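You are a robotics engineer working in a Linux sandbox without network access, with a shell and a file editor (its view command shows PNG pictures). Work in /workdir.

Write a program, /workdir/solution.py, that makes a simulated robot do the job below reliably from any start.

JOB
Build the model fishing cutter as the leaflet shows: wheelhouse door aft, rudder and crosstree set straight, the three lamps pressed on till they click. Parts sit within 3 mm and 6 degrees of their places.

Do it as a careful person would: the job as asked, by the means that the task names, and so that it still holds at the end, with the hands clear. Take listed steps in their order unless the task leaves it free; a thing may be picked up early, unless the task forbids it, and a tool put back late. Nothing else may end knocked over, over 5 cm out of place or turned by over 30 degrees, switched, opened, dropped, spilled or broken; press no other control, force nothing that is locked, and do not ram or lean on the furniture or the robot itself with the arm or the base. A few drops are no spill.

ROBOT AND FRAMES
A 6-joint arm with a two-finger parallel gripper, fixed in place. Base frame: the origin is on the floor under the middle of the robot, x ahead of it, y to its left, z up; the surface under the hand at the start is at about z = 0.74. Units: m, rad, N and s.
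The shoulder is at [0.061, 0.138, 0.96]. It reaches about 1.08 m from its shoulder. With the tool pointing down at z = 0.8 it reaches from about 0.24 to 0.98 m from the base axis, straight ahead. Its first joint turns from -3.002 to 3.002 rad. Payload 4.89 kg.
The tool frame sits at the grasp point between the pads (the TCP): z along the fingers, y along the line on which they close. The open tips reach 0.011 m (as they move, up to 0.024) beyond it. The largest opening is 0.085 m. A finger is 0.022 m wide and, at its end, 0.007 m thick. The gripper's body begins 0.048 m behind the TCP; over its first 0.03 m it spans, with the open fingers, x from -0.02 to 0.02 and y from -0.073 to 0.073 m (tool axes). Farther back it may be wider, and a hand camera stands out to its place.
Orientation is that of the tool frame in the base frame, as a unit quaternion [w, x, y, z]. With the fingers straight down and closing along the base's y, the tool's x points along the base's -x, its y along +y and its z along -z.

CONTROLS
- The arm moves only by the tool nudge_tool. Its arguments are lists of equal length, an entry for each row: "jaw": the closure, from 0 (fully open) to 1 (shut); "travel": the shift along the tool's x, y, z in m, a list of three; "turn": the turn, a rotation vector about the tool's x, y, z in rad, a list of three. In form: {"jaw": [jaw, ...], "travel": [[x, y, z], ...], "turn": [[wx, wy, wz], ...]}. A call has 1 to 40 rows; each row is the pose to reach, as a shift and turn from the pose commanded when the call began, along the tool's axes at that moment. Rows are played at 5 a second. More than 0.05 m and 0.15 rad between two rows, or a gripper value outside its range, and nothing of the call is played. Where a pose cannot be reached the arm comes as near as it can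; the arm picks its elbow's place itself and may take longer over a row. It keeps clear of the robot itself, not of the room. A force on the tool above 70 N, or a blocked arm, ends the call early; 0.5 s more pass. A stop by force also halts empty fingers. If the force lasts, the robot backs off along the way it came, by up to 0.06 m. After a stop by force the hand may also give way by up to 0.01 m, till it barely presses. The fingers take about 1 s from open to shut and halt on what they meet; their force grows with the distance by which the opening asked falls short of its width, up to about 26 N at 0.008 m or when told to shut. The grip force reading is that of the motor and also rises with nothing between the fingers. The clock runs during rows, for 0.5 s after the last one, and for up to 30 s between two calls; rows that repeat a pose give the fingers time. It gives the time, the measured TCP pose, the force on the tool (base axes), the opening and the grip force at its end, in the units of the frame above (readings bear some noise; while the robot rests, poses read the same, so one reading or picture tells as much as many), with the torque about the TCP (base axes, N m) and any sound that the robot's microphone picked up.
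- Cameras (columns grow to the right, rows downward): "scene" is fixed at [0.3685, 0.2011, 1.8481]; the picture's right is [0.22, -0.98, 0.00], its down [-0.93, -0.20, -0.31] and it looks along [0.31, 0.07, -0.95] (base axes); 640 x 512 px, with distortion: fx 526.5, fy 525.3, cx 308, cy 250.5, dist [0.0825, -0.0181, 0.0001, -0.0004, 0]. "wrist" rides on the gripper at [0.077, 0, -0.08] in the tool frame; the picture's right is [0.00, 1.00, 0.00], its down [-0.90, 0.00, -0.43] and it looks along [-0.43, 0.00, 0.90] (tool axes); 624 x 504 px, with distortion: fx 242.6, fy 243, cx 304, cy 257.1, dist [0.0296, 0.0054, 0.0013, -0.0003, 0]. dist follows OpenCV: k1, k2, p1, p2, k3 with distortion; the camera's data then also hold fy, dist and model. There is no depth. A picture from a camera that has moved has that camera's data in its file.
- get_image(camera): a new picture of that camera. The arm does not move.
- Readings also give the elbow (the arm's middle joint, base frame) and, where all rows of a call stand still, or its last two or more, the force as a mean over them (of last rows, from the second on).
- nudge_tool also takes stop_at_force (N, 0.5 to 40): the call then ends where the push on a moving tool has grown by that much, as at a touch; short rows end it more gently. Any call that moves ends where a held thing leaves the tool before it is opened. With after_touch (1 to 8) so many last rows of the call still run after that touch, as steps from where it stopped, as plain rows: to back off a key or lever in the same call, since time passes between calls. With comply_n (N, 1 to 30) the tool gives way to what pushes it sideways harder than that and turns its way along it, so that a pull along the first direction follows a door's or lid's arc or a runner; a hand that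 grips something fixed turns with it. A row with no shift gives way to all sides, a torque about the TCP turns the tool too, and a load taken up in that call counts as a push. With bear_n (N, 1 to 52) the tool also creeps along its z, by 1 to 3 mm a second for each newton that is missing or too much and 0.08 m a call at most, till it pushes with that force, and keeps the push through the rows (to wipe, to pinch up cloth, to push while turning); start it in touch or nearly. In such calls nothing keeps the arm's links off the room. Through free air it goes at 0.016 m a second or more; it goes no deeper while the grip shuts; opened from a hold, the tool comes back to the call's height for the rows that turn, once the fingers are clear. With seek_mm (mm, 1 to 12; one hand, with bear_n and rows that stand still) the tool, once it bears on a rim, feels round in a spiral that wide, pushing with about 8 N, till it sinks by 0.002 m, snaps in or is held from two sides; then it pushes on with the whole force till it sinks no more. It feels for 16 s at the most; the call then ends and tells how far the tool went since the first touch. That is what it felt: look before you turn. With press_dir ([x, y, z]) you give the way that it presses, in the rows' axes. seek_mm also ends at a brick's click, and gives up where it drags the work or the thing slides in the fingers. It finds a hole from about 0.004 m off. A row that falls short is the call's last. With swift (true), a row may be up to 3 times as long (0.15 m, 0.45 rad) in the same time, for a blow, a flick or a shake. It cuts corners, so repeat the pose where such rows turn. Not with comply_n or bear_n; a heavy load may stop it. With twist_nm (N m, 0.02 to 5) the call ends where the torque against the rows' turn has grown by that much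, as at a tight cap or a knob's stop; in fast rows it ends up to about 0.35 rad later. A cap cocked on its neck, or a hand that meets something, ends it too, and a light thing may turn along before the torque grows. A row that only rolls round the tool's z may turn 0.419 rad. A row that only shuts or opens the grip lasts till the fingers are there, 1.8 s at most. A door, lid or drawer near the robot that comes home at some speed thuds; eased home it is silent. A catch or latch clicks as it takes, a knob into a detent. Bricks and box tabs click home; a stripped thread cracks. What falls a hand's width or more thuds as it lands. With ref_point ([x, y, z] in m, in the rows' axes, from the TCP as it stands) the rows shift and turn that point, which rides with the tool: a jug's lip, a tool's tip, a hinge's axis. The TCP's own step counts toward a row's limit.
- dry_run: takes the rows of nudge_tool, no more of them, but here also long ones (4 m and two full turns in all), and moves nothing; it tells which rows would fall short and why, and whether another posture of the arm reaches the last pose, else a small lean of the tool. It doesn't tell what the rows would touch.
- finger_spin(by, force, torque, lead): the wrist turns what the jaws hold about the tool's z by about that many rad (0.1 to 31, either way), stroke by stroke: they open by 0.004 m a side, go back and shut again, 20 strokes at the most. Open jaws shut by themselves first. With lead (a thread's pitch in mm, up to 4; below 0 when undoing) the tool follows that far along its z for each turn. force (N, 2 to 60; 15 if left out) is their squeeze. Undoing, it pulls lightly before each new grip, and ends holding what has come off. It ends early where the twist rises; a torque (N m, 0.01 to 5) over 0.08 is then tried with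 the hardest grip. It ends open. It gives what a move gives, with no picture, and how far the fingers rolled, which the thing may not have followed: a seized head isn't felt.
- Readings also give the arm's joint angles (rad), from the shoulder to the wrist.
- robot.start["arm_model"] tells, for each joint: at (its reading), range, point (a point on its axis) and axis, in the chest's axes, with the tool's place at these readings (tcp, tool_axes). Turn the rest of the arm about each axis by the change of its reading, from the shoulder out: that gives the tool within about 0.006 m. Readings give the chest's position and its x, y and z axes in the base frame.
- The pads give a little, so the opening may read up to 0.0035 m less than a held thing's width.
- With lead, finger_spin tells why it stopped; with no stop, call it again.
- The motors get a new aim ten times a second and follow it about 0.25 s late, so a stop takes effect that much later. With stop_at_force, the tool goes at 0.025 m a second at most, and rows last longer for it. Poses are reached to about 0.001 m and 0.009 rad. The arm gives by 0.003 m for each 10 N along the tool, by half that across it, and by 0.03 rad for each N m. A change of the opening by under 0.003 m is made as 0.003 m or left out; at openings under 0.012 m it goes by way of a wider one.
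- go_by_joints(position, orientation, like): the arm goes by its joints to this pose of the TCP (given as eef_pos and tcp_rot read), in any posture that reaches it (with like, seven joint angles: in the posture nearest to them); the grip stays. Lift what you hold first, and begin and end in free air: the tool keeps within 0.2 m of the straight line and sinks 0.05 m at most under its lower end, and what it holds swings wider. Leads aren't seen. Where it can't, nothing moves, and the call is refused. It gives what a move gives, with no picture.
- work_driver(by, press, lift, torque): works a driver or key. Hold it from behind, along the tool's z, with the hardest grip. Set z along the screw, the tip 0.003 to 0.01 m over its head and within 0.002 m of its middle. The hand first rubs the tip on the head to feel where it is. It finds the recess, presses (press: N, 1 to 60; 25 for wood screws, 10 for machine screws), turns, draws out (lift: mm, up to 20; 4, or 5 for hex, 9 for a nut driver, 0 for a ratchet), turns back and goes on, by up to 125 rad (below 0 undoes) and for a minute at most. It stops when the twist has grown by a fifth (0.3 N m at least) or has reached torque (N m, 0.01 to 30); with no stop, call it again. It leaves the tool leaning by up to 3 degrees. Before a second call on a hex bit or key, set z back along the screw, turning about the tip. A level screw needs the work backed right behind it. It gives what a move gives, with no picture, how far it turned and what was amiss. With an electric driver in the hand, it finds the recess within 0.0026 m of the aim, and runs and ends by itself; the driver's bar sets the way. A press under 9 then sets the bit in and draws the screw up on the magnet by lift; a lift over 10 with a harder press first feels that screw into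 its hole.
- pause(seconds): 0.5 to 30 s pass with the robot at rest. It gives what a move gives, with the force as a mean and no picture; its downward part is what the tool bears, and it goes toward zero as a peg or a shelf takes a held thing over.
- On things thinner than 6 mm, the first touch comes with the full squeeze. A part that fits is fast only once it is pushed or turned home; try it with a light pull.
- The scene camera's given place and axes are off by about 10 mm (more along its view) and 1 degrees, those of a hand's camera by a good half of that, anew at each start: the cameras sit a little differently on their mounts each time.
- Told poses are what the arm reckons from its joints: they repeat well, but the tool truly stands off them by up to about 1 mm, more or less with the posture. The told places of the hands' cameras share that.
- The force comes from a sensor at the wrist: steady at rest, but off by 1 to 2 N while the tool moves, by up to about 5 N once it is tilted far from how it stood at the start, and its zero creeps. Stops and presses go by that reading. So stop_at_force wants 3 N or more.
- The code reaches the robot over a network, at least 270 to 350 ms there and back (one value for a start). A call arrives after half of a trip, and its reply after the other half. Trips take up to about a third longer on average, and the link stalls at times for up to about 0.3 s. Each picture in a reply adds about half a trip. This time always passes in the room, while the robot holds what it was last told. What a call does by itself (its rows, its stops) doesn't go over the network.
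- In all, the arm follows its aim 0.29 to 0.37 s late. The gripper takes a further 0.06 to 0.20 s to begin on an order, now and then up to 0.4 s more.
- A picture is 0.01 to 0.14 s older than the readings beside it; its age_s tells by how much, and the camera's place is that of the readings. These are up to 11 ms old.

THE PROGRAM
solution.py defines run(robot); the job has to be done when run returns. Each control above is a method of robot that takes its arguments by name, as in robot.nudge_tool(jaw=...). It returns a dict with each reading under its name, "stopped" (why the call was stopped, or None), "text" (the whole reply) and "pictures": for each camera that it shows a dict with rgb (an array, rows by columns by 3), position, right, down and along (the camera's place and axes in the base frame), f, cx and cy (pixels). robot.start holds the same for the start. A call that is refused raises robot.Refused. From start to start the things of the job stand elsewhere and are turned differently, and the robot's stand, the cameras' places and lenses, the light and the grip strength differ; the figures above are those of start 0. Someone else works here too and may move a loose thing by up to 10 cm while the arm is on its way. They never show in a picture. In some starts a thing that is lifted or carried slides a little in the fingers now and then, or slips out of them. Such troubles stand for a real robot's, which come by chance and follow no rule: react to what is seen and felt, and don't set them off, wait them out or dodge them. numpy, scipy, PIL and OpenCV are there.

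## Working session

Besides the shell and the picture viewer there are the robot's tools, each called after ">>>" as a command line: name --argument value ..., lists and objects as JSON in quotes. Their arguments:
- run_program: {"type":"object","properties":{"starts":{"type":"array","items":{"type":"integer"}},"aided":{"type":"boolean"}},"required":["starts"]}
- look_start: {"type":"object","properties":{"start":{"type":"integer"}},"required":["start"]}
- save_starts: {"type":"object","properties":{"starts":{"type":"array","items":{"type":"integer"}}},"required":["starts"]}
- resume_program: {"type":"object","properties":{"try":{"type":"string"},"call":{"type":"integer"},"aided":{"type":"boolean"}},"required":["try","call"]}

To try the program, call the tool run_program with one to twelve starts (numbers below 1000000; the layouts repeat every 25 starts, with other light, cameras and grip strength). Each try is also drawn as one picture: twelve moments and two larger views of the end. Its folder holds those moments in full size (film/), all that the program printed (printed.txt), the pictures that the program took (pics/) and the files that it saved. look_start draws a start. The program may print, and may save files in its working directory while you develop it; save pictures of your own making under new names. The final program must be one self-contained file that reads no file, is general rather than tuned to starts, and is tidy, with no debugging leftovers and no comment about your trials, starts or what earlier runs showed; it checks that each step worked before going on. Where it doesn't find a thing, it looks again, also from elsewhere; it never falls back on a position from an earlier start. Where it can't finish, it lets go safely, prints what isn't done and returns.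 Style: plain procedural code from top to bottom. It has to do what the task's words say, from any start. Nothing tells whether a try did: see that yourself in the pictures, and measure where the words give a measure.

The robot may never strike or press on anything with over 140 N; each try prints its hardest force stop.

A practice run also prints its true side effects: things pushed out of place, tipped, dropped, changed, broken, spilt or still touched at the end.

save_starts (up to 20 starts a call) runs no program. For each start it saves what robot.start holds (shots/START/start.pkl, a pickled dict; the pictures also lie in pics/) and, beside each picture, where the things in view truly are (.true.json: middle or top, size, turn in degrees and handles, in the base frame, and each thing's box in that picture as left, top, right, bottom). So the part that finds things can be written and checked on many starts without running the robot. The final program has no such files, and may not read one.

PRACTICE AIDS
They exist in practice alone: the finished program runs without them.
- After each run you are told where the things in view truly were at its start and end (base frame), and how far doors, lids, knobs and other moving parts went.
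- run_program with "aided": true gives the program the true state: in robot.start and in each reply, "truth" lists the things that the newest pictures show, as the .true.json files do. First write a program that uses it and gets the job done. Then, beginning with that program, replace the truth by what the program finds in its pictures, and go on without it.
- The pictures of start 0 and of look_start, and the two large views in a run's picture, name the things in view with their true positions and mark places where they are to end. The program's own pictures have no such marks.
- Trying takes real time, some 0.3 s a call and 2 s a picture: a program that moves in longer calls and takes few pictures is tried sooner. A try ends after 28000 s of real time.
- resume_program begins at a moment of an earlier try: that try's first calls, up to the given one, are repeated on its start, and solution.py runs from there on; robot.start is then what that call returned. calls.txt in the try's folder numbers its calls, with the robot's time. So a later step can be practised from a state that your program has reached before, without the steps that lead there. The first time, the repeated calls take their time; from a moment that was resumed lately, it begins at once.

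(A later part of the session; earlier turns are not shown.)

```bash
cd /workdir/dev; ls ../runs | tail -15; cat t62.py; cat sh.py; cat p4_plan.py
```

```text
031_start84
031_start85
031_start86
032_start87
032_start88
032_start89
032_start90
032_start91
032_start92
032_start93
032_start94
032_start95
032_start96
032_start97
032_start98
exec(open('rp.py').read())
run='032_start95'
thaw(pickle.load(open('/tmp/state95.pkl','rb')))
calls=[int(l.split()[0]) for l in open('/workdir/runs/%s/calls.txt'%run) if 'get_image' in l]
m=dict(zip(calls,pics_of(run))); K=state['kit']; H=K['hull']
for name,*_ in STEPS[:12]:
    item=K[name]; item.update(pose=seat_of(item),on=None,clicked='lamp' in name); attach(item,step_of(item)[0])
H['pose']=pose((503,-427,state['table']),(0,0,np.radians(-117)))
V=[rview(run,m[c]) for c in (306,308,310,312,316,318,320,322)]
print(fit(V,[H],[(H,(8,8,1,0,0,0.05))],(12,8,5,3,2,1.5)),six(H['pose']))
it=K['mizzen mast']; v=rview(run,m[325],26.6); state['hand']=v['hand']; state['width']=26.6
check_base(v,K['rack']); print(refit([v],it,ON_SEAT,1,NEAR),six(it['pose']))
hold=inverse(v['hand']@pose((0,0,50)))@where(it); print('hold',six(hold))
pickle.dump(frozen(),open('/tmp/st95.pkl','wb'))
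ims=[overlay(v,[it],3,25)]
for c in (331,340,349,359,368):
    v=rview(run,m[c],11.6); state['hand']=v['hand']; check_base(v,H if c<355 else K['rack'])
    best=(0,)
    for spin in np.arange(-0.5,0.51,0.1):
        it.update(pose=hold@pose(turn=(0,0,spin)),on='hand'); s=refit([v],it,np.array([1.5,0.5,2,0.02,0.03,0.08]),1,(4,3,2,1.5))
        if s>best[0]: best=(s,it['pose'])
    it['pose']=best[1]; goal=seat_of(it) if c<355 else rack_seats(it)[0]
    print(c,round(best[0],2),'in hand',six(inverse(hold)@it['pose']),'to seat',six(inverse(goal)@where(it)))
    ims.append(overlay(v,[it],3,25))
sheet(ims,6,'a.png')
import sys,glob,os,numpy as np
from PIL import Image
from geo import sheet
run=sys.argv[1]; calls=[int(l.split()[0]) for l in open('/workdir/runs/%s/calls.txt'%run) if 'get_image' in l]
fs=sorted(glob.glob('/workdir/runs/%s/pics/*_wrist.png'%run))[1:]
m=dict(zip(calls,fs)); want=[int(a) for a in sys.argv[4:]]
if len(want)==2 and want[1]<0: want=[c for c in calls if want[0]<=c<=-want[1]]
sheet([np.array(Image.open(m[c]).convert('RGB')) for c in want],int(sys.argv[2]),'a.png',float(sys.argv[3]),want)

# ---------------------------------------------------------------- how each part may be held


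def grip(axis, x, z, width, lowest=1.5, cost=0.0, firm=True):
    """The pads close along this axis of the part, round a point of it, and stay so far above its foot."""
    return dict(frame=pose((x, 0, z), axis), width=width, lowest=lowest, cost=cost, firm=firm)


ACROSS, ALONG, ENDWISE = (0, 0, 0), (0, 0, np.pi / 2), (np.pi / 2, 0, 0)
LAMP_GRIPS = [grip(ACROSS, 0, 17.5, 14.6), grip(ENDWISE, 0, 11.8, 23.6, cost=6)]
GRIPS = {"casing": [grip(ACROSS, 6, 14, 56), grip(ENDWISE, 0, 10, 20, cost=3)]
         + [grip((0, 0, a), 32, 33, 8, 22, cost=8, firm=False) for a in np.arange(4) * np.pi / 4],
         "wheelhouse": [grip(ACROSS, 0, 33, 49.5), grip(ALONG, 0, 33, 48, cost=0.5), grip(ENDWISE, 0, 20, 40.2, cost=3)],
         "roof": [grip(ACROSS, 0, 5, 58), grip(ALONG, 0, 5, 56, cost=0.2)],
         "funnel": [grip(ACROSS, 0, 36, 20), grip(ACROSS, 0, 22, 20, cost=0.5), grip(ENDWISE, 0, 24, 48, cost=3)],
         "hatch": [grip(ACROSS, 0, 12, 56, 8.5), grip(ALONG, 0, 12, 50, 8.5, 0.2)]
         + [grip((0, 0, a), 0, 25, 11, 17, cost=3) for a in np.arange(4) * np.pi / 4],
         "box": [grip(ACROSS, 0, 17, 48, 7), grip(ALONG, 0, 17, 28, 7, 0.2), grip(ENDWISE, 0, 11.5, 23, cost=3)],
         "capstan": [grip(ACROSS, 0, 20, 23), grip(ENDWISE, 0, 12.5, 25, cost=3)],
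         "crosstree": [grip(ALONG, 0, 5, 14), grip(ACROSS, 0, 5, 68, cost=0.2), grip(ENDWISE, 0, 4.35, 8.7, cost=3)],
         "lifebuoy": [grip(ACROSS, 0, 5, 32.5, 1.0)],
         "red lamp": LAMP_GRIPS, "green lamp": LAMP_GRIPS, "yellow lamp": LAMP_GRIPS,
         "main mast": [grip(ACROSS, 0, 94, 11.5)],
         "mizzen mast": [grip(ACROSS, 0, 101, 11.6), grip(ALONG, 0, 32, 11.6, cost=1, firm=False)]
         + [grip((0, 0, a), 0, 130, 5.8, cost=4) for a in np.arange(1, 4) * np.pi / 4],
         "flag": [grip(ACROSS, 0, 20, 14)] + [grip((0, 0, np.pi / 2 + a), -17.7, 18, 49.3, cost=3) for a in (-0.13, 0.13)],
         "rudder": [grip(ACROSS, -8, 12, 11.6, 3.5), grip(ALONG, -10.9, 12, 30.8, 3.5, 3)]}
OPEN_TO_LEAVE, STAND_OFF, MOST_LEAN, RACK_DEPTH = 9.0, 50.0, 1.12, 22
BITES = [dict(depth=10, opening=15, cost=0), dict(depth=3.5, opening=7, cost=5)]


def backed(T, by):
    return T @ pose((0, 0, -by))


def pitched(frame, pitch):
    """The hand that comes down on a grip's frame, turned by pitch about the line on which it closes."""
    return frame @ pose(turn=(0, pitch, 0)) @ pose(turn=(np.pi, 0, 0))


def is_round(item):
    return len(ALIKE[item["kind"]]) > 4


def lean(T):
    return np.arccos(np.clip(-T[..., 2, 2], -1, 1))


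def is_lying(T):
    return abs(T[2, 2]) < 0.85


def step_of(item):
    """What carries the part in the end, its place on that, and how far it slides on."""
    name = next(name for name, other in state["kit"].items() if other is item)
    _, carrier, at, depth = next(step for step in STEPS if step[0] == name)
    return state["kit"][carrier], at, depth


def seat_of(item):
    carrier, at, _ = step_of(item)
    return where(carrier) @ pose(at)


def rack_seats(item):
    return [where(state["kit"]["rack"]) @ RACKED[item["kind"]] @ S for S in turns(2) if item["kind"] in RACKED]


def seated_hand(body, hold, width, depth, lowest, ups):
    """Raises a hand, given in the part's axes, till its pads clear what the part rests on."""
    tip = tip_reach(width)
    hand = backed(hold, tip - depth)
    for up in ups:
        floor = lowest if up[2] > 0.99 else (body["corners"] @ up).min() + 1.2
        hand = shifted(hand, up * max(0, floor - (carry(hand, [(-11, 0, tip), (11, 0, tip)]) @ up).min()))
    middle = carry(inverse(hand), hold[:3, 3])
    return hand if abs(middle[0]) < 10 and middle[2] < tip + 1.5 else None


def best_end(places, hand, width, opening, rise, points):
    """The place at which this hold leaves the arm most reach and the fingers most room, as (cost, place)."""
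    ranked, shut, opened = [], hand_with(width), hand_with(min(width + opening, FULL_WIDTH))
    for P in places:
        T = P @ hand
        way = [T, backed(T, STAND_OFF), shifted(T, UP * rise)]
        if all(reachable(W) for W in way) and over_table(T, shut) > 0.3:
            _, stretch, roll = posture(way[1])
            ranked.append((0.15 * roll ** 2 + (max(0, stretch - 770) / 25) ** 2, P, way))
    best = (np.inf, None)
    for cost, P, way in sorted(ranked, key=lambda r: r[0]):
        if cost < best[0]:
            gap = min([clearance(way[0], shut, points)] + [clearance(W, opened, points) for W in way])
            if gap > 1:
                best = min(best, (cost + (max(0, 6 - gap) / 4) ** 2, P), key=lambda b: b[0])
    return best


def upright_holds(places, hold):
    """Those of the places at which the pads close most nearly level and the hand comes from above."""
    hands = places @ hold
    slope = np.abs(hands[:, 2, 1]) + 9 * (lean(hands) > MOST_LEAN)
    return places[slope < min(slope.min() + 0.05, 0.3)]


def plan_hold(item, start, ends, rise, seating):
    """The best way to hold the item on its way from the start to one of the ends, or None."""
    kind, points, best = item["kind"], obstacles(item), dict(cost=np.inf)
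    alike, pitches = np.array(ALIKE[kind]), np.radians(sorted(np.arange(-172.5, 181, 7.5), key=abs))
    firsts, lasts = start @ alike, np.vstack([end @ alike for end in ends])
    for bite, choice, pitch, side in itertools.product(BITES, GRIPS[kind], pitches, turns(1 + len(alike) % 2)):
        cost = bite["cost"] + choice["cost"] + item["doubt"] * CHANCE.random()
        if cost > best["cost"] or seating and not choice["firm"]:
            continue
        hold, width = pitched(choice["frame"] @ side, pitch), choice["width"]
        starts, stops = upright_holds(firsts, hold), upright_holds(lasts, hold)
        if not len(starts) or not len(stops):
            continue
        cost += 3 * lean(starts[0] @ hold) ** 2 + (12 if seating else 3) * lean(stops[0] @ hold) ** 2
        hand = seated_hand(item["shape"], hold, width, bite["depth"], choice["lowest"], [starts[0][2, :3], stops[0][2, :3]])
        if hand is None or cost > best["cost"]:
            continue
        take_cost, taken = best_end(starts, hand, width, bite["opening"], 35 * bool(rise), points)
        if cost + take_cost < best["cost"]:
            leave_cost, leave = best_end(stops, hand, width, OPEN_TO_LEAVE, rise + 12 * bool(rise), points)
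            if cost + take_cost + leave_cost < best["cost"]:
                turned = inverse(start) @ taken
                best = dict(cost=cost + take_cost + leave_cost, hand=turned @ hand, end=leave @ inverse(turned),
                            width=width, opening=bite["opening"])
    return best if best["cost"] < np.inf else None


def free_spots(item, count):
    """Spots on the table, in easy reach and with room round them."""
    spots = table_grid(30)
    radius = length(spots - state["shoulder"][:2])
    spots = spots[(inside_table(spots) > 60 + item["shape"]["radius"]) & (radius > 430) & (radius < 800)]
    room = np.minimum(KDTree(obstacles(item)[:, :2]).query(spots)[0], inside_table(spots)) - item["shape"]["radius"]
    room = np.minimum(room, 110)
    score = room - 0.04 * length(spots - where(item)[:2, 3]) + 10 * CHANCE.normal(size=len(spots))
    return spots[np.argsort(-score)[:count]]


def on_table(spots, rest):
    return [pose((x, y, state["table"]), (0, 0, a)) @ rest for x, y in spots for a in np.arange(8) * np.pi / 4]


def plan_seating(item, start):
    """The best way from the start to the part's seat or, for a lying part that has none, to the rack. Or None."""
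    carrier, _, depth = step_of(item)
    plan, extra = plan_hold(item, start, [seat_of(item)], depth, True), 0
    if plan is None and item["kind"] in RACKED and is_lying(start):
        carrier, depth = state["kit"]["rack"], RACK_DEPTH
        plan, extra = plan_hold(item, start, rack_seats(item), depth, True), 5
    return plan and dict(plan, cost=plan["cost"] + extra, carrier=carrier, seat=inverse(where(carrier)) @ plan["end"], depth=depth)


def plan_regrip(item):
    """A move to a free spot, best one from which the part can then be taken to its seat, or None."""
    spots, best = free_spots(item, 2), None
    for rest in sorted(rests(item["kind"]), key=lambda T: -T[2, 2]):
        if plan_hold(item, where(item), on_table(spots, rest), 20, False):
            for end in on_table(spots, rest)[::8 if is_round(item) and abs(rest[2, 2]) > 0.9 else 1]:
                plan = plan_hold(item, where(item), [end], 20, False)
                if plan and (best is None or plan["cost"] < best["cost"]):
                    onward = plan_seating(item, plan["end"])
                    plan["cost"] += onward["cost"] if onward else 100 + 20 * CHANCE.random()
                    best = plan if best is None or plan["cost"] < best["cost"] else best
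    return best and dict(best, carrier=None, seat=best["end"], depth=0)


def pinch(surface, closing):
    """A random hand pose that closes along this direction on points of a part's surface: cost, pose and width, or None."""
    level = unit(np.cross(closing, UP))
    pitch = CHANCE.normal() * 0.45
    pointing = np.cross(closing, level) * np.cos(pitch) + level * np.sin(pitch)
    T = pose(CHANCE.choice(surface))
    T[:3, :3] = np.column_stack([np.cross(closing, pointing), closing, pointing])
    x, y, z = carry(inverse(T), surface).T
    between = (np.abs(x) < 10) & (z < 0.5) & (z > -30)
    low, high = y[between].min(), y[between].max()
    left, right = (np.c_[x, z][between & (np.abs(y - side) < 0.8)] for side in (low, high))
    opposed = left[KDTree(right).query(left)[0] < 2.5]
    if not len(opposed) or high - low > FULL_WIDTH - 6:
        return None
    cost = lean(T) ** 2 + 3 / len(opposed) + length(opposed.mean(0) - (x.mean(), z.mean())) / 12
    return cost, T @ pose((0, (low + high) / 2, 2.5 - tip_reach(high - low))), high - low


def plan_rescue(item):
    """Any grip by which a part that lies awkwardly can be lifted clear, or None."""
    T, points = where(item), obstacles(item)
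    surface = carry(T, skin(item["shape"]))
    axes = np.vstack([(T @ S)[:3, :3].T for S in ALIKE[item["kind"]]])
    axes = np.vstack([axes, -axes])[np.abs(np.tile(axes[:, 2], 2)) < 0.75]
    grips = [found for found in (pinch(surface, axis) for axis in CHANCE.choice(axes, 3000)) if found and reachable(found[1])]
    for least in (1.5, 0, -1.5):
        for _, hand, width in sorted(grips, key=lambda found: found[0]):
            opened, way = hand_with(width + 6), [hand, backed(hand, 20), backed(hand, STAND_OFF), shifted(hand, UP * 35)]
            if (over_table(hand, hand_with(width)) > 0 and clearance(hand, opened, surface) > 1.5
                    and all(reachable(W) and clearance(W, opened, points) > least for W in way)):
                return dict(hand=inverse(T) @ hand, width=width, opening=6)
    return None


def plan_move(item):
    """The next move of the part, or None. A lying part is stood up on the table first, if that makes it easier to seat."""
    plan = plan_seating(item, where(item))
    detour = plan_regrip(item) if plan is None or is_lying(where(item)) else None
    return detour if detour and (plan is None or detour["cost"] + 0.5 < plan["cost"]) else plan


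# ---------------------------------------------------------------- making room

EASY_REACH, BOAT_ENDS = 900, [(-200, 0, 0), (140, 0, 0)]
# The boat is held by the hatch's coaming, by the casing or by the mizzen's socket.
HANDLES = [("hull", grip(ACROSS, 5.5, 89, 54.2, 84)), ("casing", grip(ACROSS, -48, 97, 56, 92)),
           ("casing", grip(ACROSS, -56, 97, 56, 92)), ("hull", grip(ACROSS, -154.5, 95, 16.2, 90))]


def range_of(points):
    return length((points - state["shoulder"])[..., :2])


def arm_balls(item):
    """Balls, as middle and radius, round the hand and the arm as they come for a part from above."""
    point = carry(where(item), item["shape"]["middle"])
    out = unit((point - state["shoulder"]) * (1, 1, 0))
    for tilt in np.arange(0, 1.5, 0.1):
        T = hand_at(point, tilt * out - UP, 0)
        joints, stretch, _ = posture(T)
        if stretch < STRETCH - 20:
            break
    hand = carry(T, [(0, 0, -z) for z in (0, 60, 120, 180)])
    return np.c_[np.vstack([hand, joints[3:], np.linspace(joints[3], joints[2], 5)[1:3]]), (35, 55, 85, 75) + (68,) * 5]


def berths(item):
    """Better poses for the boat, best first: both ends in easy reach, and room for the arm at this part and the others."""
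    hull = state["kit"]["hull"]
    boat = KDTree(np.vstack([carry(inverse(hull["pose"]) @ where(part), skin(part["shape"])) for part in [hull] + riders(hull)]))
    steps = CHANCE.normal(size=(4000, 6)) * FLAT * (130, 130, 0, 0, 0, 0.7) * np.linspace(0, 1, 4000)[:, None]
    poses = np.array([displaced(hull["pose"], (0, 0, 0), step) for step in steps])
    ends = np.array([carry(T, BOAT_ENDS) for T in poses])
    cost = (np.maximum(range_of(ends).max(1) - EASY_REACH + 30, 0) / 15) ** 2 + length(steps * (1, 1, 0, 0, 0, 200)) / 60
    cost += 1e3 * ((range_of(ends).min(1) < 430) | (inside_table(ends).min(1) < 20))
    for part in (state["kit"][name] for name, *_ in STEPS):
        if not is_lost(part) and not is_aboard(part):
            balls = arm_balls(part)
            gaps = boat.query((balls[:, :3] - poses[:, None, :3, 3]) @ poses[:, :3, :3], distance_upper_bound=130)[0] - balls[:, 3]
            crowding = (np.maximum(18 - gaps.min(1), 0) / 12) ** 2
            cost += 3 * crowding if part is item else np.maximum(crowding - crowding[0], 0)
    return [poses[i] for i in np.argsort(cost) if cost[i] < cost[0] - 2]


def plan_haul(item):
    """A hold on the boat in its own axes, that hold's width, and the poses along which it slides to a better place. Or None."""
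    hull = state["kit"]["hull"]
    start, points = hull["pose"], obstacles(hull, *riders(hull))
    boat = np.vstack([carry(where(part), skin(part["shape"])) for part in [hull] + riders(hull)])
    sides = ConvexHull(carry(inverse(start), boat)[:, :2]).equations
    sides = sides[np.unique((sides[:, :2] * 8).round(), axis=0, return_index=True)[1]]
    near = points[np.unique((points[:, :2] / 6).round(), axis=0, return_index=True)[1]]

    def gaps(T):
        return (carry(inverse(T), near)[:, :2] @ sides[:, :2].T + sides[:, 2]).max(1)

    def is_clear(hands, width, things, gap):
        return all(reachable(T) and clearance(T, hand_with(width + OPEN_TO_LEAVE), things) > gap
                   for T in hands + [backed(hands[-1], STAND_OFF)])

    holds, least = [], np.minimum(gaps(start) - 3, 12)
    for (name, choice), pitch, side in itertools.product(HANDLES, (0, 0.15, -0.15, 0.3, -0.3, 0.45, -0.45), turns(2)):
        hand = seated_hand(hull["shape"], pitched(choice["frame"] @ side, pitch), choice["width"], 5, choice["lowest"], [UP])
        if is_aboard(state["kit"][name]) and hand is not None and is_clear([start @ hand], choice["width"], boat, 1):
            holds.append((hand, choice["width"]))
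    for end in berths(item) if holds else ():
        way = [start] + straight(start, end, 25)
        for hand, width in holds if all(np.all(gaps(T) > least) for T in way[::-1]) else ():
            if is_clear([T @ hand for T in way], width, points, 5):
                return hand, width, [start] + straight(start, end, 4)
    return None


def in_the_way(item):
    """The parts round this one that lift straight off the boat, nearest first."""
    aboard = all_but(riders(state["kit"]["hull"]), item)
    plan_view, found = KDTree(carry(where(item), skin(item["shape"]))[:, :2]), []
    for part in aboard:
        offsets = [where(other)[:3, 3] - where(part)[:3, 3] for other in all_but(aboard, part)]
        if not (part["clicked"] or riders(part) or any(length(off[:2]) < 22 and off[2] > 0 for off in offsets)):
            found.append((plan_view.query(carry(where(part), skin(part["shape"]))[:, :2])[0].min(), part))
    return [part for gap, part in sorted(found, key=lambda pair: pair[0]) if gap < 40]


def plan_shove(item):
    """Two poses of the shut hand between which its tips push a wedged part toward more room, or None."""
    surface, points, shut = carry(where(item), skin(item["shape"])), obstacles(item), hand_with(0)
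    floor, best = surface[:, 2].min(), (0, None)
    upper, around = surface[surface[:, 2] > (floor + surface[:, 2].max()) / 2], boxed(points, surface, 80)
    walls = KDTree(around[around[:, 2] > floor + 4])
    for _ in range(6000):
        way, touch = unit(CHANCE.normal(size=3) * (1, 1, 0)), CHANCE.choice(surface)
        T = backed(hand_at(touch, CHANCE.normal(size=3) * (0.5, 0.5, 0) - UP, CHANCE.uniform(-ROLL, ROLL)), tip_reach(0) - 3)
        T = shifted(T, -way * (((touch - surface) @ way).max() + 13))
        if over_table(T, shut) < 1 or clearance(T, shut, surface) < 1.5:
            continue
        strokes = itertools.chain([backed(T, STAND_OFF), backed(T, 20)], (shifted(T, way * gone) for gone in range(0, 33, 4)))
        poses = list(itertools.takewhile(lambda W: reachable(W) and clearance(W, shut, points) > 1.5, strokes))[2:]
        pushing = len(list(itertools.dropwhile(lambda W: clearance(W, shut, surface) > -1, poses)))
        gain = sum(min(walls.query(upper + way * 4 * k)[0].min(), 8) + 1 for k in range(1, pushing + 1)) - lean(T)
        best = max(best, (gain, poses and (poses[0], poses[-1])), key=lambda b: b[0])
    return best[1]
```

```bash
cd /workdir/dev; cat p3_arm.py; cat p2_see.py
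```

```text
# ---------------------------------------------------------------- the arm: reach, room and motion

FULL_WIDTH, STRETCH, ROLL = 85.2, 803.0, 2.88
UP, POST = np.array([0.0, 0.0, 1.0]), np.array([-105.0, -165.0])
CAMERA_MOUNT = pose((77, 0, -80), (0, -0.4444, 0)) @ pose(turn=(0, 0, np.pi / 2))
MOUNT_PLAY = (8, 6, 12, 0.012, 0.012, 0.012)


class Mishap(Exception):
    """A move did not do what it should: the step is begun anew."""


class GiveUp(Exception):
    """The job can't be finished."""


def tip_reach(width):
    return np.sqrt(58 ** 2 - (width / 2 - 5.5) ** 2) - 33.6


def finger_solids(width, margin=0.0):
    tip, half, solids = tip_reach(width), width / 2, []
    crank = 0.58 - np.arcsin((half - 5.5) / 58)
    out, back = 40 + 31.7 * np.cos(crank), 84 - 31.7 * np.sin(crank)
    for outline_yz, half_x in (
            ([(half, tip), (half + 7, tip), (half + 7, tip - 38), (half, tip - 38)], 11),
            ([(half + 7, tip - 8), (half + 12.5, tip - 11), (half + 14, tip - 42), (half + 7, tip - 42)], 8),
            ([(half + 1.5, tip - 38), (half + 14, tip - 38), (half + 14, tip - 48), (22, -78), (7, -78), (7, -72)], 19.5),
            ([(half + 7, tip - 36), (half + 20, tip - 36), (half + 33, tip - 46), (out, 5 - back), (out - 2, -9 - back),
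              (30, -93), (25, -70)], 13.5)):
        grown = outline_yz + margin * np.sign(outline_yz - np.mean(outline_yz, 0))
        for side in (1, -1):
            solids.append(solid([(x, side * y, z) for y, z in grown for x in (-half_x - margin, half_x + margin)], VAGUE))
    return solids + [block(-20, 20, -37, 37, -78, -48, VAGUE)]


@functools.lru_cache(None)
def hand_shape(width):
    return shape(finger_solids(width) + [rod(0, 0, 44, -200, -78, VAGUE), block(30, 100, -26, 26, -118, -70, VAGUE),
                                         block(-61, -30, -20, 20, -135, -76, VAGUE)])


def hand_with(width, item=None, hold=None):
    """The hand's shape, with a box round the item where hold is that item's pose in the hand."""
    if item is None:
        return hand_shape(round(width))
    corners = item["shape"]["corners"]
    box = list(itertools.product(*zip(corners.min(0), corners.max(0))))
    return shape(hand_shape(round(width))["solids"] + [solid(carry(hold, box), VAGUE)])


def posture(T):
    """The arm's joints for a hand pose, how far it is stretched, and the roll of its last joint."""
    wrist = T[:3, 3] - 242 * T[:3, 2] - state["shoulder"]
    swing = np.arctan2(wrist[1], wrist[0]) - np.arcsin(min(134 / length(wrist[:2]), 1))
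    side = np.array([-np.sin(swing), np.cos(swing), 0])
    out = unit(np.cross(T[:3, 2], side))
    reach = wrist - 100 * out - 134 * side
    stretch = length(reach)
    along = (425 ** 2 - 392 ** 2 + stretch ** 2) / (2 * stretch)
    elbow = unit(reach) * along + np.cross(unit(reach), side) * np.sqrt(max(425 ** 2 - along ** 2, 0))
    joints = state["shoulder"] + np.array([138 * side, elbow + 138 * side, elbow, reach, reach + 134 * side, wrist])
    return joints, stretch, np.arctan2(np.cross(T[:3, 0], out) @ T[:3, 2], -out @ T[:3, 0])


def distance_to(a, b, points):
    """How far the points are from the line between a and b."""
    share = np.clip((points - a) @ (b - a) / ((b - a) @ (b - a) + 1e-9), 0, 1)
    return length(points - a - np.multiply.outer(share, b - a))


def off_post(joints):
    """The room between the arm and the post that rises from the robot's own body."""
    return min(distance_to(a[:2], b[:2], POST) for a, b in zip(joints, joints[1:4])) - 105


def reachable(T):
    joints, stretch, roll = posture(T)
    return 230 < stretch < STRETCH and abs(roll) < ROLL and T[2, 2] < -0.4 and off_post(joints) > 0


def hand_at(point, pointing, roll):
    """The hand pose with its fingers along pointing and the last joint at roll."""
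    T, z = pose(point), unit(np.array(pointing, float))
    y = unit(np.cross(z, (1, 0, 0)))
    T[:3, :3] = np.column_stack([np.cross(y, z), y, z])
    return T @ pose(turn=(0, 0, roll - posture(T)[2]))


def drawn_in(T):
    """The same pose, moved toward the robot or toward its front as far as it takes to be in reach."""
    for _ in range(200):
        joints, stretch, roll = posture(T)
        if stretch < STRETCH - 1 and off_post(joints) > 0:
            break
        out = unit((T[:3, 3] - state["shoulder"]) * (1, 1, 0))
        way = -out if stretch >= STRETCH - 1 else np.cross(out, UP) * np.sign(out[1])
        T = hand_at(T[:3, 3] + 4 * way, T[:3, 2], roll)
    return T


def obstacles(*without):
    """Points on all other things. One that was merely not seen again is taken to be where it was."""
    standing = [item for item in state["kit"].values() if not (is_lost(item) and base_of(item)["fell"])]
    return np.vstack([carry(where(item), skin(item["shape"])) for item in all_but(standing, state["held"], *without)])


def boxed(points, corners, margin):
    """Those of the points that lie within the margin of the box round the corners."""
    return points[cv2.inRange(points[:, None], corners.min(0) - margin, corners.max(0) + margin)[:, 0] > 0] if len(points) else points


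def clearance(T, body, points):
    """The least gap, up to 30 mm, from the hand and the arm to the points."""
    local = boxed(carry(inverse(T), boxed(points, carry(T, body["corners"]), 30)), body["corners"], 30)
    planes = body["planes"].transpose(1, 0, 2).reshape(-1, 4)
    gap = (planes[:, :3] @ local.T + planes[:, 3:]).reshape(FACES, len(body["planes"]), len(local)).max(0).min(initial=30)
    joints = posture(T)[0]
    links = [joints[k:k + 2] for k in range(len(joints) - 1)]
    return min([gap] + [distance_to(*link, boxed(points, link, 98)).min(initial=999) - 68 for link in links])


def over_table(T, body):
    return carry(T, body["corners"])[:, 2].min() - state["table"]


def note(reply):
    w, x, y, z = reply["tcp_rot"]
    state["read"] = pose(np.array(reply["eef_pos"]) * 1000, Rotation.from_quat([x, y, z, w]).as_rotvec())
    state["hand"] = shifted(state["read"], state["offset"])
    state["width"] = reply["width"] * 1000
    state["sounds"] += str(reply.get("heard") or "")


def play(poses, **options):
    """Takes the hand through the poses. Returns whether it was stopped on the way."""
    while poses:
        poses = straight(state["hand"], poses[0], 48) + poses[1:]
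        rows = [inverse(state["hand"]) @ T for T in poses[:40]]
        rows = list(itertools.takewhile(lambda row: length(turn_of(row)) < 2.2, rows))
        reply = state["robot"].nudge_tool(jaw=[state["jaw"]] * len(rows), travel=[(row[:3, 3] / 1000).tolist() for row in rows],
                                          turn=[turn_of(row).tolist() for row in rows], **options)
        note(reply)
        log_play(reply, poses[len(rows) - 1], len(rows), options)  # DEV
        item = state["held"]
        if item and state["width"] < state["grip"] - 4:
            item.update(pose=where(item), on=None, lost=True, fell=True)
            state["held"] = None
            raise Mishap(f"the {item['kind']} slipped out")
        if reply["stopped"]:
            return True
        poses = poses[len(rows):]
    return False


def straight(start, end, step=40.0):
    change = inverse(start) @ end
    n = int(max(length(change[:3, 3]) / step, length(turn_of(change)) / 0.11)) + 1
    return [start @ pose(change[:3, 3] * (i + 1) / n, turn_of(change) * (i + 1) / n) for i in range(n)]


def slide(end, step=40.0, **options):
    return play(straight(state["hand"], end, step) + [end], **options)


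def set_width(width):
    state["jaw"] = float(np.clip(1 - width / FULL_WIDTH, 0, 1))
    play([state["hand"]] * 4)


def route(start, end, height):
    """Up to the height, round the robot and down again."""
    ends = []
    for T in (start, end):
        x, y, z = T[:3, 3] - state["shoulder"] * (1, 1, 0)
        bearing = np.arctan2(y, x)
        ends.append(np.r_[bearing, np.hypot(x, y), z, T[:3, 2] @ pose(turn=(0, 0, bearing))[:3, :3], posture(T)[2]])
    corners = [ends[0]] + [np.r_[e[:2], max(e[2], height), e[3:]] for e in ends] + [ends[1]]
    poses = [start]
    for a, b in zip(corners, corners[1:]):
        change = np.abs(b - a)
        n = int(max(length(change[:3] * (max(a[1], b[1]), 1, 1)) / 42, (change[0] + length(change[3:6]) + change[6]) / 0.13) + 0.999)
        for v in np.linspace(a, b, n + 1)[1:]:
            swing = pose(state["shoulder"] * (1, 1, 0), (0, 0, v[0]))
            poses += straight(poses[-1], drawn_in(hand_at(carry(swing, (v[1], 0, v[2])), swing[:3, :3] @ v[3:6], v[6])), 46)
    return poses[1:] + straight(poses[-1], end)


def go(end, width=None):
    """Takes the hand to a pose by the lowest route that is clear, with care where it is tight. Returns whether it got there."""
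    held, start, points = state["held"], state["hand"], obstacles()
    body = hand_with(max(state["width"], width or 0), held, held and held["pose"])

    def room(T):
        return min(clearance(T, body, points), over_table(T, body) - 35)

    tight = [(T[:3, 3], min(room(T) - 2, 20)) for T in (start, end)]
    best = (-np.inf, None)
    for height in min(start[2, 3], end[2, 3]) + np.arange(0, 330, 30):
        poses = route(start, end, height)
        spare = min(room(T) - min([20] + [gap for at, gap in tight if length((T[:3, 3] - at)[:2]) < 12]) for T in poses)
        best = max(best, (spare, poses), key=lambda b: b[0])
        if spare >= 0:
            break
    if width is not None:
        state["jaw"] = float(np.clip(1 - width / FULL_WIDTH, 0, 1))
    log("  go", end[:3, 3].round(), "height", round(height), "spare", round(best[0], 1), [round(g) for _, g in tight])  # DEV
    for near, poses in itertools.groupby(best[1] + [end], lambda T: clearance(T, body, points) < 10):
        poses = list(poses)
        if play(poses, **(dict(stop_at_force=12) if near else {})):
            return False
        miss = inverse(poses[-1]) @ state["hand"]
        if length(miss[:3, 3]) > 8 or length(turn_of(miss)) > 0.08:
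            log("!! short", six(miss))  # DEV
            return False
    return True


def make_view(picture, camera=None, gain=1):
    told = pose(np.array(picture["position"]) * 1000)
    told[:3, :3] = Rotation.from_matrix(np.column_stack([picture[k] for k in ("right", "down", "along")])).as_matrix()
    lens = np.array([[picture["f"], 0, picture["cx"]], [0, picture.get("fy", picture["f"]), picture["cy"]], [0, 0, 1]])
    return dict(rgb=np.float32(picture["rgb"]) * gain, lens=lens, dist=np.array(picture.get("dist", np.zeros(5)), float),
                camera=camera or thing("camera", told), hand=told @ inverse(CAMERA_MOUNT), fingers=[])


def balance(views):
    """Scales the views' colours so that the cloth has its usual one, and returns the gain."""
    some = np.vstack([view["rgb"][::3, ::3].reshape(-1, 3) for view in views])
    green = some[(some[:, 1] > 1.06 * some[:, 0]) & (some[:, 1] > 1.06 * some[:, 2]) & (some[:, 1] > 45)]
    gain = np.float32(CLOTH / np.median(green, 0)) if len(green) > 300 else 1
    for view in views:
        view["rgb"] *= gain
    return gain


def look():
    picture = state["robot"].get_image(camera="wrist")["pictures"]["wrist"]
    view = make_view(picture, state["camera"], state["gain"])
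    view["fingers"] = [dict(shape=shape(finger_solids(state["width"], 0.8)), pose=np.eye(4), on="hand")]
    state["offset"] = view["hand"][:3, 3] - state["read"][:3, 3]
    state["hand"] = shifted(state["read"], state["offset"])
    keep(view, picture)  # DEV
    return view

# ---------------------------------------------------------------- what a camera should see

SHADOW = 20
CHANCE = np.random.default_rng(0)
state = {}


def thing(kind, at, on=None):
    """on is what the pose is given in: None for the base frame, "hand", or another thing."""
    return dict(kind=kind, shape=SHAPES[kind], pose=at, hint=at, on=on, lost=False, fell=False, stuck=False, clicked=False,
                nudged=0, doubt=0.0)


def base_of(item):
    return base_of(item["on"]) if isinstance(item["on"], dict) else item


def is_lost(item):
    return base_of(item)["lost"]


def known():
    return [item for item in state["kit"].values() if not is_lost(item)]


def riders(item):
    above = [other for other in state["kit"].values() if other["on"] is item]
    return above + [rider for other in above for rider in riders(other)]


def all_but(things, *items):
    return [other for other in things if not any(other is item for item in items)]


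def where(item, view=None):
    if item["on"] is None:
        return item["pose"]
    if isinstance(item["on"], str):
        return (view or state)["hand"] @ item["pose"]
    return where(item["on"], view) @ item["pose"]


def pixels(view, points):
    p = carry(inverse(where(view["camera"], view)), points)
    depth = np.maximum(p[..., 2], 1.0)
    x, y = np.clip(p[..., 0] / depth, -3, 3), np.clip(p[..., 1] / depth, -3, 3)
    (k1, k2, p1, p2, k3), r = view["dist"], x * x + y * y
    gain = 1 + r * (k1 + r * (k2 + r * k3))
    u = x * gain + 2 * p1 * x * y + p2 * (r + 2 * x * x)
    v = y * gain + p1 * (r + 2 * y * y) + 2 * p2 * x * y
    uv = np.stack([u, v], -1) * np.diag(view["lens"])[:2] + view["lens"][:2, 2]
    return np.where((p[..., 2:] > 10) & (r[..., None] < 4), uv, -1e3)


def rays(view, uv):
    flat = cv2.undistortPoints(np.array(uv, float).reshape(-1, 1, 2), view["lens"], view["dist"]).reshape(-1, 2)
    return unit(np.c_[flat, np.ones(len(flat))] @ where(view["camera"], view)[:3, :3].T)


def eye(view):
    return where(view["camera"], view)[:3, 3]


def at_height(view, uv, z):
    d = rays(view, uv)
    return eye(view) + d * ((z - eye(view)[2]) / np.minimum(d[:, 2], -0.05))[:, None]


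def in_picture(view, uv, border=2):
    h, w = view["rgb"].shape[:2]
    return np.all((uv > border) & (uv < (w - 1 - border, h - 1 - border)), axis=-1)


def colour_at(view, uv):
    flat = np.asarray(uv, np.float32).reshape(-1, 2)
    rows = np.resize(flat, (len(flat) // 1000 + 1, 1000, 2))
    found = cv2.remap(view["rgb"], rows, None, cv2.INTER_LINEAR, borderMode=cv2.BORDER_REPLICATE)
    return found.reshape(-1, 3)[:len(flat)].reshape(np.shape(uv)[:-1] + (3,))


def cast(view, directions, things):
    """Distance, colour and index of the thing (-1 for the table) that each ray from the camera meets."""
    origin = eye(view)
    depth = (state["table"] - 1.5 - origin[2]) / np.minimum(directions[:, 2], -1e-3)
    colour = np.tile(np.array(CLOTH, float), (len(directions), 1))
    owner = np.full(len(directions), -1)
    for k, item in enumerate(things):
        body, T = item["shape"], where(item, view)
        to = carry(T, body["middle"]) - origin
        near = np.flatnonzero((directions @ to) ** 2 > to @ to - body["radius"] ** 2)
        if not len(near):
            continue
        o, d = (origin - T[:3, 3]) @ T[:3, :3], directions[near] @ T[:3, :3]
        to = body["middles"] - o
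        ray, part = np.nonzero((d @ to.T) ** 2 > np.sum(to * to, 1) - body["radii"] ** 2)
        normals = body["planes"][:, :, :3]
        slope = (normals[part] @ d[ray, :, None])[:, :, 0] + 1e-12
        t = -(normals @ o + body["planes"][:, :, 3])[part] / slope
        entries = np.where(slope < 0, t, -np.inf)
        face, enter = entries.argmax(1), entries.max(1)
        hit = np.flatnonzero((enter < np.where(slope > 0, t, np.inf).min(1)) & (enter > 0) & (enter < depth[near[ray]]))
        hit = hit[np.argsort(-enter[hit])]
        upward = normals[part[hit], face[hit]] @ T[2, :3]
        seen = near[ray[hit]]
        depth[seen], owner[seen] = enter[hit], k
        lit = body["colours"][part[hit]]
        colour[seen] = np.maximum(lit - ((25 + 0.33 * lit.mean(1)) * (1 - np.maximum(upward, -0.3)))[:, None], 0)
    return depth, colour, owner


def outline(view, item, things):
    """The item's edges that should show: own coordinates, normal in the picture, step in colour across."""
    T, samples = where(item, view), item["shape"]["edges"]
    points, along = carry(T, samples[:, :3]), samples[:, 3:6] @ T[:3, :3].T
    across = np.cross(along, unit(points - eye(view)))
    points = points + unit(across) * samples[:, 6:]
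    index = np.flatnonzero(in_picture(view, pixels(view, points), 4) & (length(across) > 0.15))
    points, along, sight = points[index], along[index], points[index] - eye(view)
    side = unit(across[index]) * length(sight)[:, None] / view["lens"][0, 0]
    depth, colour, owner = cast(view, unit(np.vstack([sight, sight - side, sight + side])), things + view["fingers"])
    colour[owner < 0] -= SHADOW
    n = len(index)
    step = colour[2 * n:] - colour[n:2 * n]
    good = (depth[:n] > length(sight) - 1.5) & (np.nan_to_num(length(step)) > 18)
    uv = pixels(view, points)
    normal = unit(pixels(view, points + along * 0.1) - uv)[:, ::-1] * (1, -1)
    normal *= np.sign(np.sum(normal * (pixels(view, points + side) - uv), 1))[:, None]
    return dict(points=carry(inverse(T), points[good]), uv=uv[good], normal=normal[good], step=step[good], index=index[good])


def edge_strength(view, uv, normal, step):
    change = colour_at(view, uv + normal) - colour_at(view, uv - normal)
    wanted = np.sum(change * unit(step), -1)
    other_hue = np.std(change - wanted[..., None] * unit(step), -1)
    return (wanted - 0.6 * other_hue) / (0.45 * length(step) + 20)


def snap(view, edges, reach):
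    """How far along its normal each edge really lies in the picture, and how clear it is there."""
    offsets = np.arange(-reach - 1, reach + 1.01, 0.5)
    normal = edges["normal"][:, None]
    strength = edge_strength(view, edges["uv"][:, None] + normal * offsets[:, None], normal, edges["step"][:, None])
    before, here, after = strength[:, :-2], strength[:, 1:-1], strength[:, 2:]
    peaks = np.where((here >= before) & (here > after), np.minimum(here, 1.2), 0) * np.exp(-0.5 * (offsets[1:-1] / reach) ** 2)
    rows, best = np.arange(len(peaks)), peaks.argmax(1)
    a, b, c = before[rows, best], here[rows, best], after[rows, best]
    offset = offsets[best + 1] + np.clip(0.25 * (a - c) / np.minimum(a - 2 * b + c, -1e-6), -0.5, 0.5)
    return offset, np.where((peaks[rows, best] > 0) & (b > 0.12), np.minimum(b, 1.0), 0)


def right_colours(views, lamp):
    """The three lamps have the same edges. This tells whether glass and foot show the colours that this lamp has."""
    core, pairs = list(itertools.product((-2, 0, 2), (-2, 0, 2), (3, 6, 15, 18))), []
    for view in views:
        points = carry(where(lamp, view), core)
        _, wanted, owner = cast(view, unit(points - eye(view)), [lamp] + all_but(known(), lamp) + view["fingers"])
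        uv = pixels(view, points)
        pairs.append(np.stack([wanted, colour_at(view, uv)])[:, (owner == 0) & in_picture(view, uv)])
    red, green, _ = np.moveaxis(np.hstack(pairs), -1, 0)
    wanted, seen = np.digitize((red - green) / (red + green + 1), (-0.22, 0.27))
    return all(np.mean(seen[wanted == hue] == hue) > 0.6 for hue in range(3) if np.sum(wanted == hue) > 8)


def displaced(T, about, step):
    middle = carry(T, about)
    return pose(middle + step[:3], step[3:]) @ shifted(T, -middle)


def fit(views, shown, free, reaches=(5, 3, 2, 1.5)):
    """Moves the free things, each given with six standard deviations in the axes of what it is on, till the edges
    of the shown things lie on those in the views. Returns the share of each shown thing's edges that was found."""
    first, things = [item["pose"] for item, _ in free], all_but(known(), *shown) + shown
    spread = np.array([s for _, s in free], float).ravel()
    used, x = np.flatnonzero(spread), np.zeros(np.count_nonzero(spread))

    def settle(values):
        full = np.zeros(len(spread))
        full[used] = values * spread[used]
        for (item, _), T, step in zip(free, first, full.reshape(-1, 6)):
            item["pose"] = displaced(T, item["shape"]["middle"], step)

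    def misses(values):
        settle(values)
        return np.concatenate([np.sum((pixels(v, carry(where(item, v), e["points"])) - e["uv"]) * e["normal"], 1) - offset
                               for v, item, e, offset, _ in matches])

    for reach in reaches:
        matches = []
        for view, item in itertools.product(views, shown):
            edges = outline(view, item, things)
            matches.append((view, item, edges) + snap(view, edges, reach))
        trust = np.concatenate([m[4] for m in matches])
        miss = misses(x)
        slopes = np.array([(misses(x + 1e-3 * e) - miss) / 1e-3 for e in np.eye(len(x))]).reshape(len(x), -1).T
        step = np.zeros(len(x))
        for scale in (reach / 2, reach / 3, reach / 4, reach / 4):
            weight = trust / (1 + ((miss + slopes @ step) / scale) ** 2) / scale ** 2 / 4
            weighted = slopes.T * weight
            step = -np.linalg.solve(weighted @ slopes + np.eye(len(x)), weighted @ miss + x)
        x = x + step
    found = (np.abs(misses(x)) < 1.0) & (trust > 0)
    owner = np.concatenate([np.full(len(m[3]), i % len(shown)) for i, m in enumerate(matches)])
    return [found[owner == i].sum() / max(np.sum(owner == i), 20) * ("lamp" not in item["kind"] or right_colours(views, item))
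            for i, item in enumerate(shown)]


def refit(views, item, spread, tries, reaches=(8, 5, 3, 2, 1.5)):
    """Fits the item from its present pose and from others round it, and keeps the best."""
    first, best = item["pose"], (-1, None)
    for k in range(tries):
        item["pose"] = displaced(first, item["shape"]["middle"], CHANCE.normal(size=6) * spread * (k > 0))
        share = fit(views, [item], [(item, spread)], reaches)[0]
        best = max(best, (share, item["pose"]), key=lambda b: b[0])
    item["pose"] = best[1]
    return best[0]


def best_views(views, item, count):
    """Those of the views that show the item largest."""
    others, sizes = all_but(known(), item, *riders(item)), []
    for view in views:
        points = carry(where(item, view), CHANCE.permutation(item["shape"]["edges"])[:80, :3])
        distance = length(points - eye(view))
        free = cast(view, unit(points - eye(view)), others + view["fingers"])[0] > distance - 3
        share = np.mean(free & in_picture(view, pixels(view, points)))
        sizes.append(share / distance.mean() * (share > 0.35))
    return [views[i] for i in np.argsort(sizes)[::-1][:count] if sizes[i]]
```

```bash
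cd /workdir/dev; sed -n 318,380p ../runs/032_start95/calls.txt | cut -c1-220; python sh.py 032_start95 3 1.0 325 331 340 349 359 368; ls ../runs/032_start95
```

```text
318 1106.4 s get_image
319 1114.5 s nudge_tool
320 1114.8 s get_image
321 1123.8 s nudge_tool
322 1124.2 s get_image
323 1133.7 s nudge_tool
324 1139.0 s nudge_tool
325 1139.3 s get_image
326 1143.3 s nudge_tool
327 1145.5 s nudge_tool
328 1148.4 s nudge_tool
329 1151.3 s nudge_tool
330 1153.9 s nudge_tool
331 1154.2 s get_image
332 1157.0 s nudge_tool
333 1159.8 s nudge_tool
334 1177.4 s nudge_tool
335 1179.3 s nudge_tool
336 1197.0 s nudge_tool
337 1198.8 s nudge_tool
338 1200.8 s nudge_tool
339 1202.2 s nudge_tool
340 1202.6 s get_image
341 1205.1 s nudge_tool
342 1208.7 s nudge_tool
343 1226.3 s nudge_tool
344 1228.1 s nudge_tool
345 1245.7 s nudge_tool
346 1247.2 s nudge_tool
347 1249.3 s nudge_tool
348 1250.9 s nudge_tool
349 1251.2 s get_image
350 1253.9 s nudge_tool
351 1257.8 s nudge_tool
352 1275.5 s nudge_tool
353 1277.0 s nudge_tool
354 1294.6 s nudge_tool
355 1296.1 s nudge_tool
356 1298.3 s nudge_tool
357 1301.2 s nudge_tool
358 1303.8 s nudge_tool
359 1304.1 s get_image
360 1306.0 s nudge_tool
361 1310.0 s nudge_tool
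362 1327.6 s nudge_tool
363 1329.1 s nudge_tool
364 1346.8 s nudge_tool
365 1348.3 s nudge_tool
366 1350.7 s nudge_tool
367 1352.1 s nudge_tool
368 1352.5 s get_image
369 1354.4 s nudge_tool
370 1358.5 s nudge_tool
371 1376.1 s nudge_tool
372 1377.7 s nudge_tool
373 1395.3 s nudge_tool
374 1396.8 s nudge_tool
375 1398.9 s nudge_tool
376 1401.3 s nudge_tool
377 1401.6 s get_image
378 1403.8 s nudge_tool
379 1406.7 s nudge_tool
380 1407.0 s get_image
calls.txt
film
film.png
pics
printed.txt
solution.py
```

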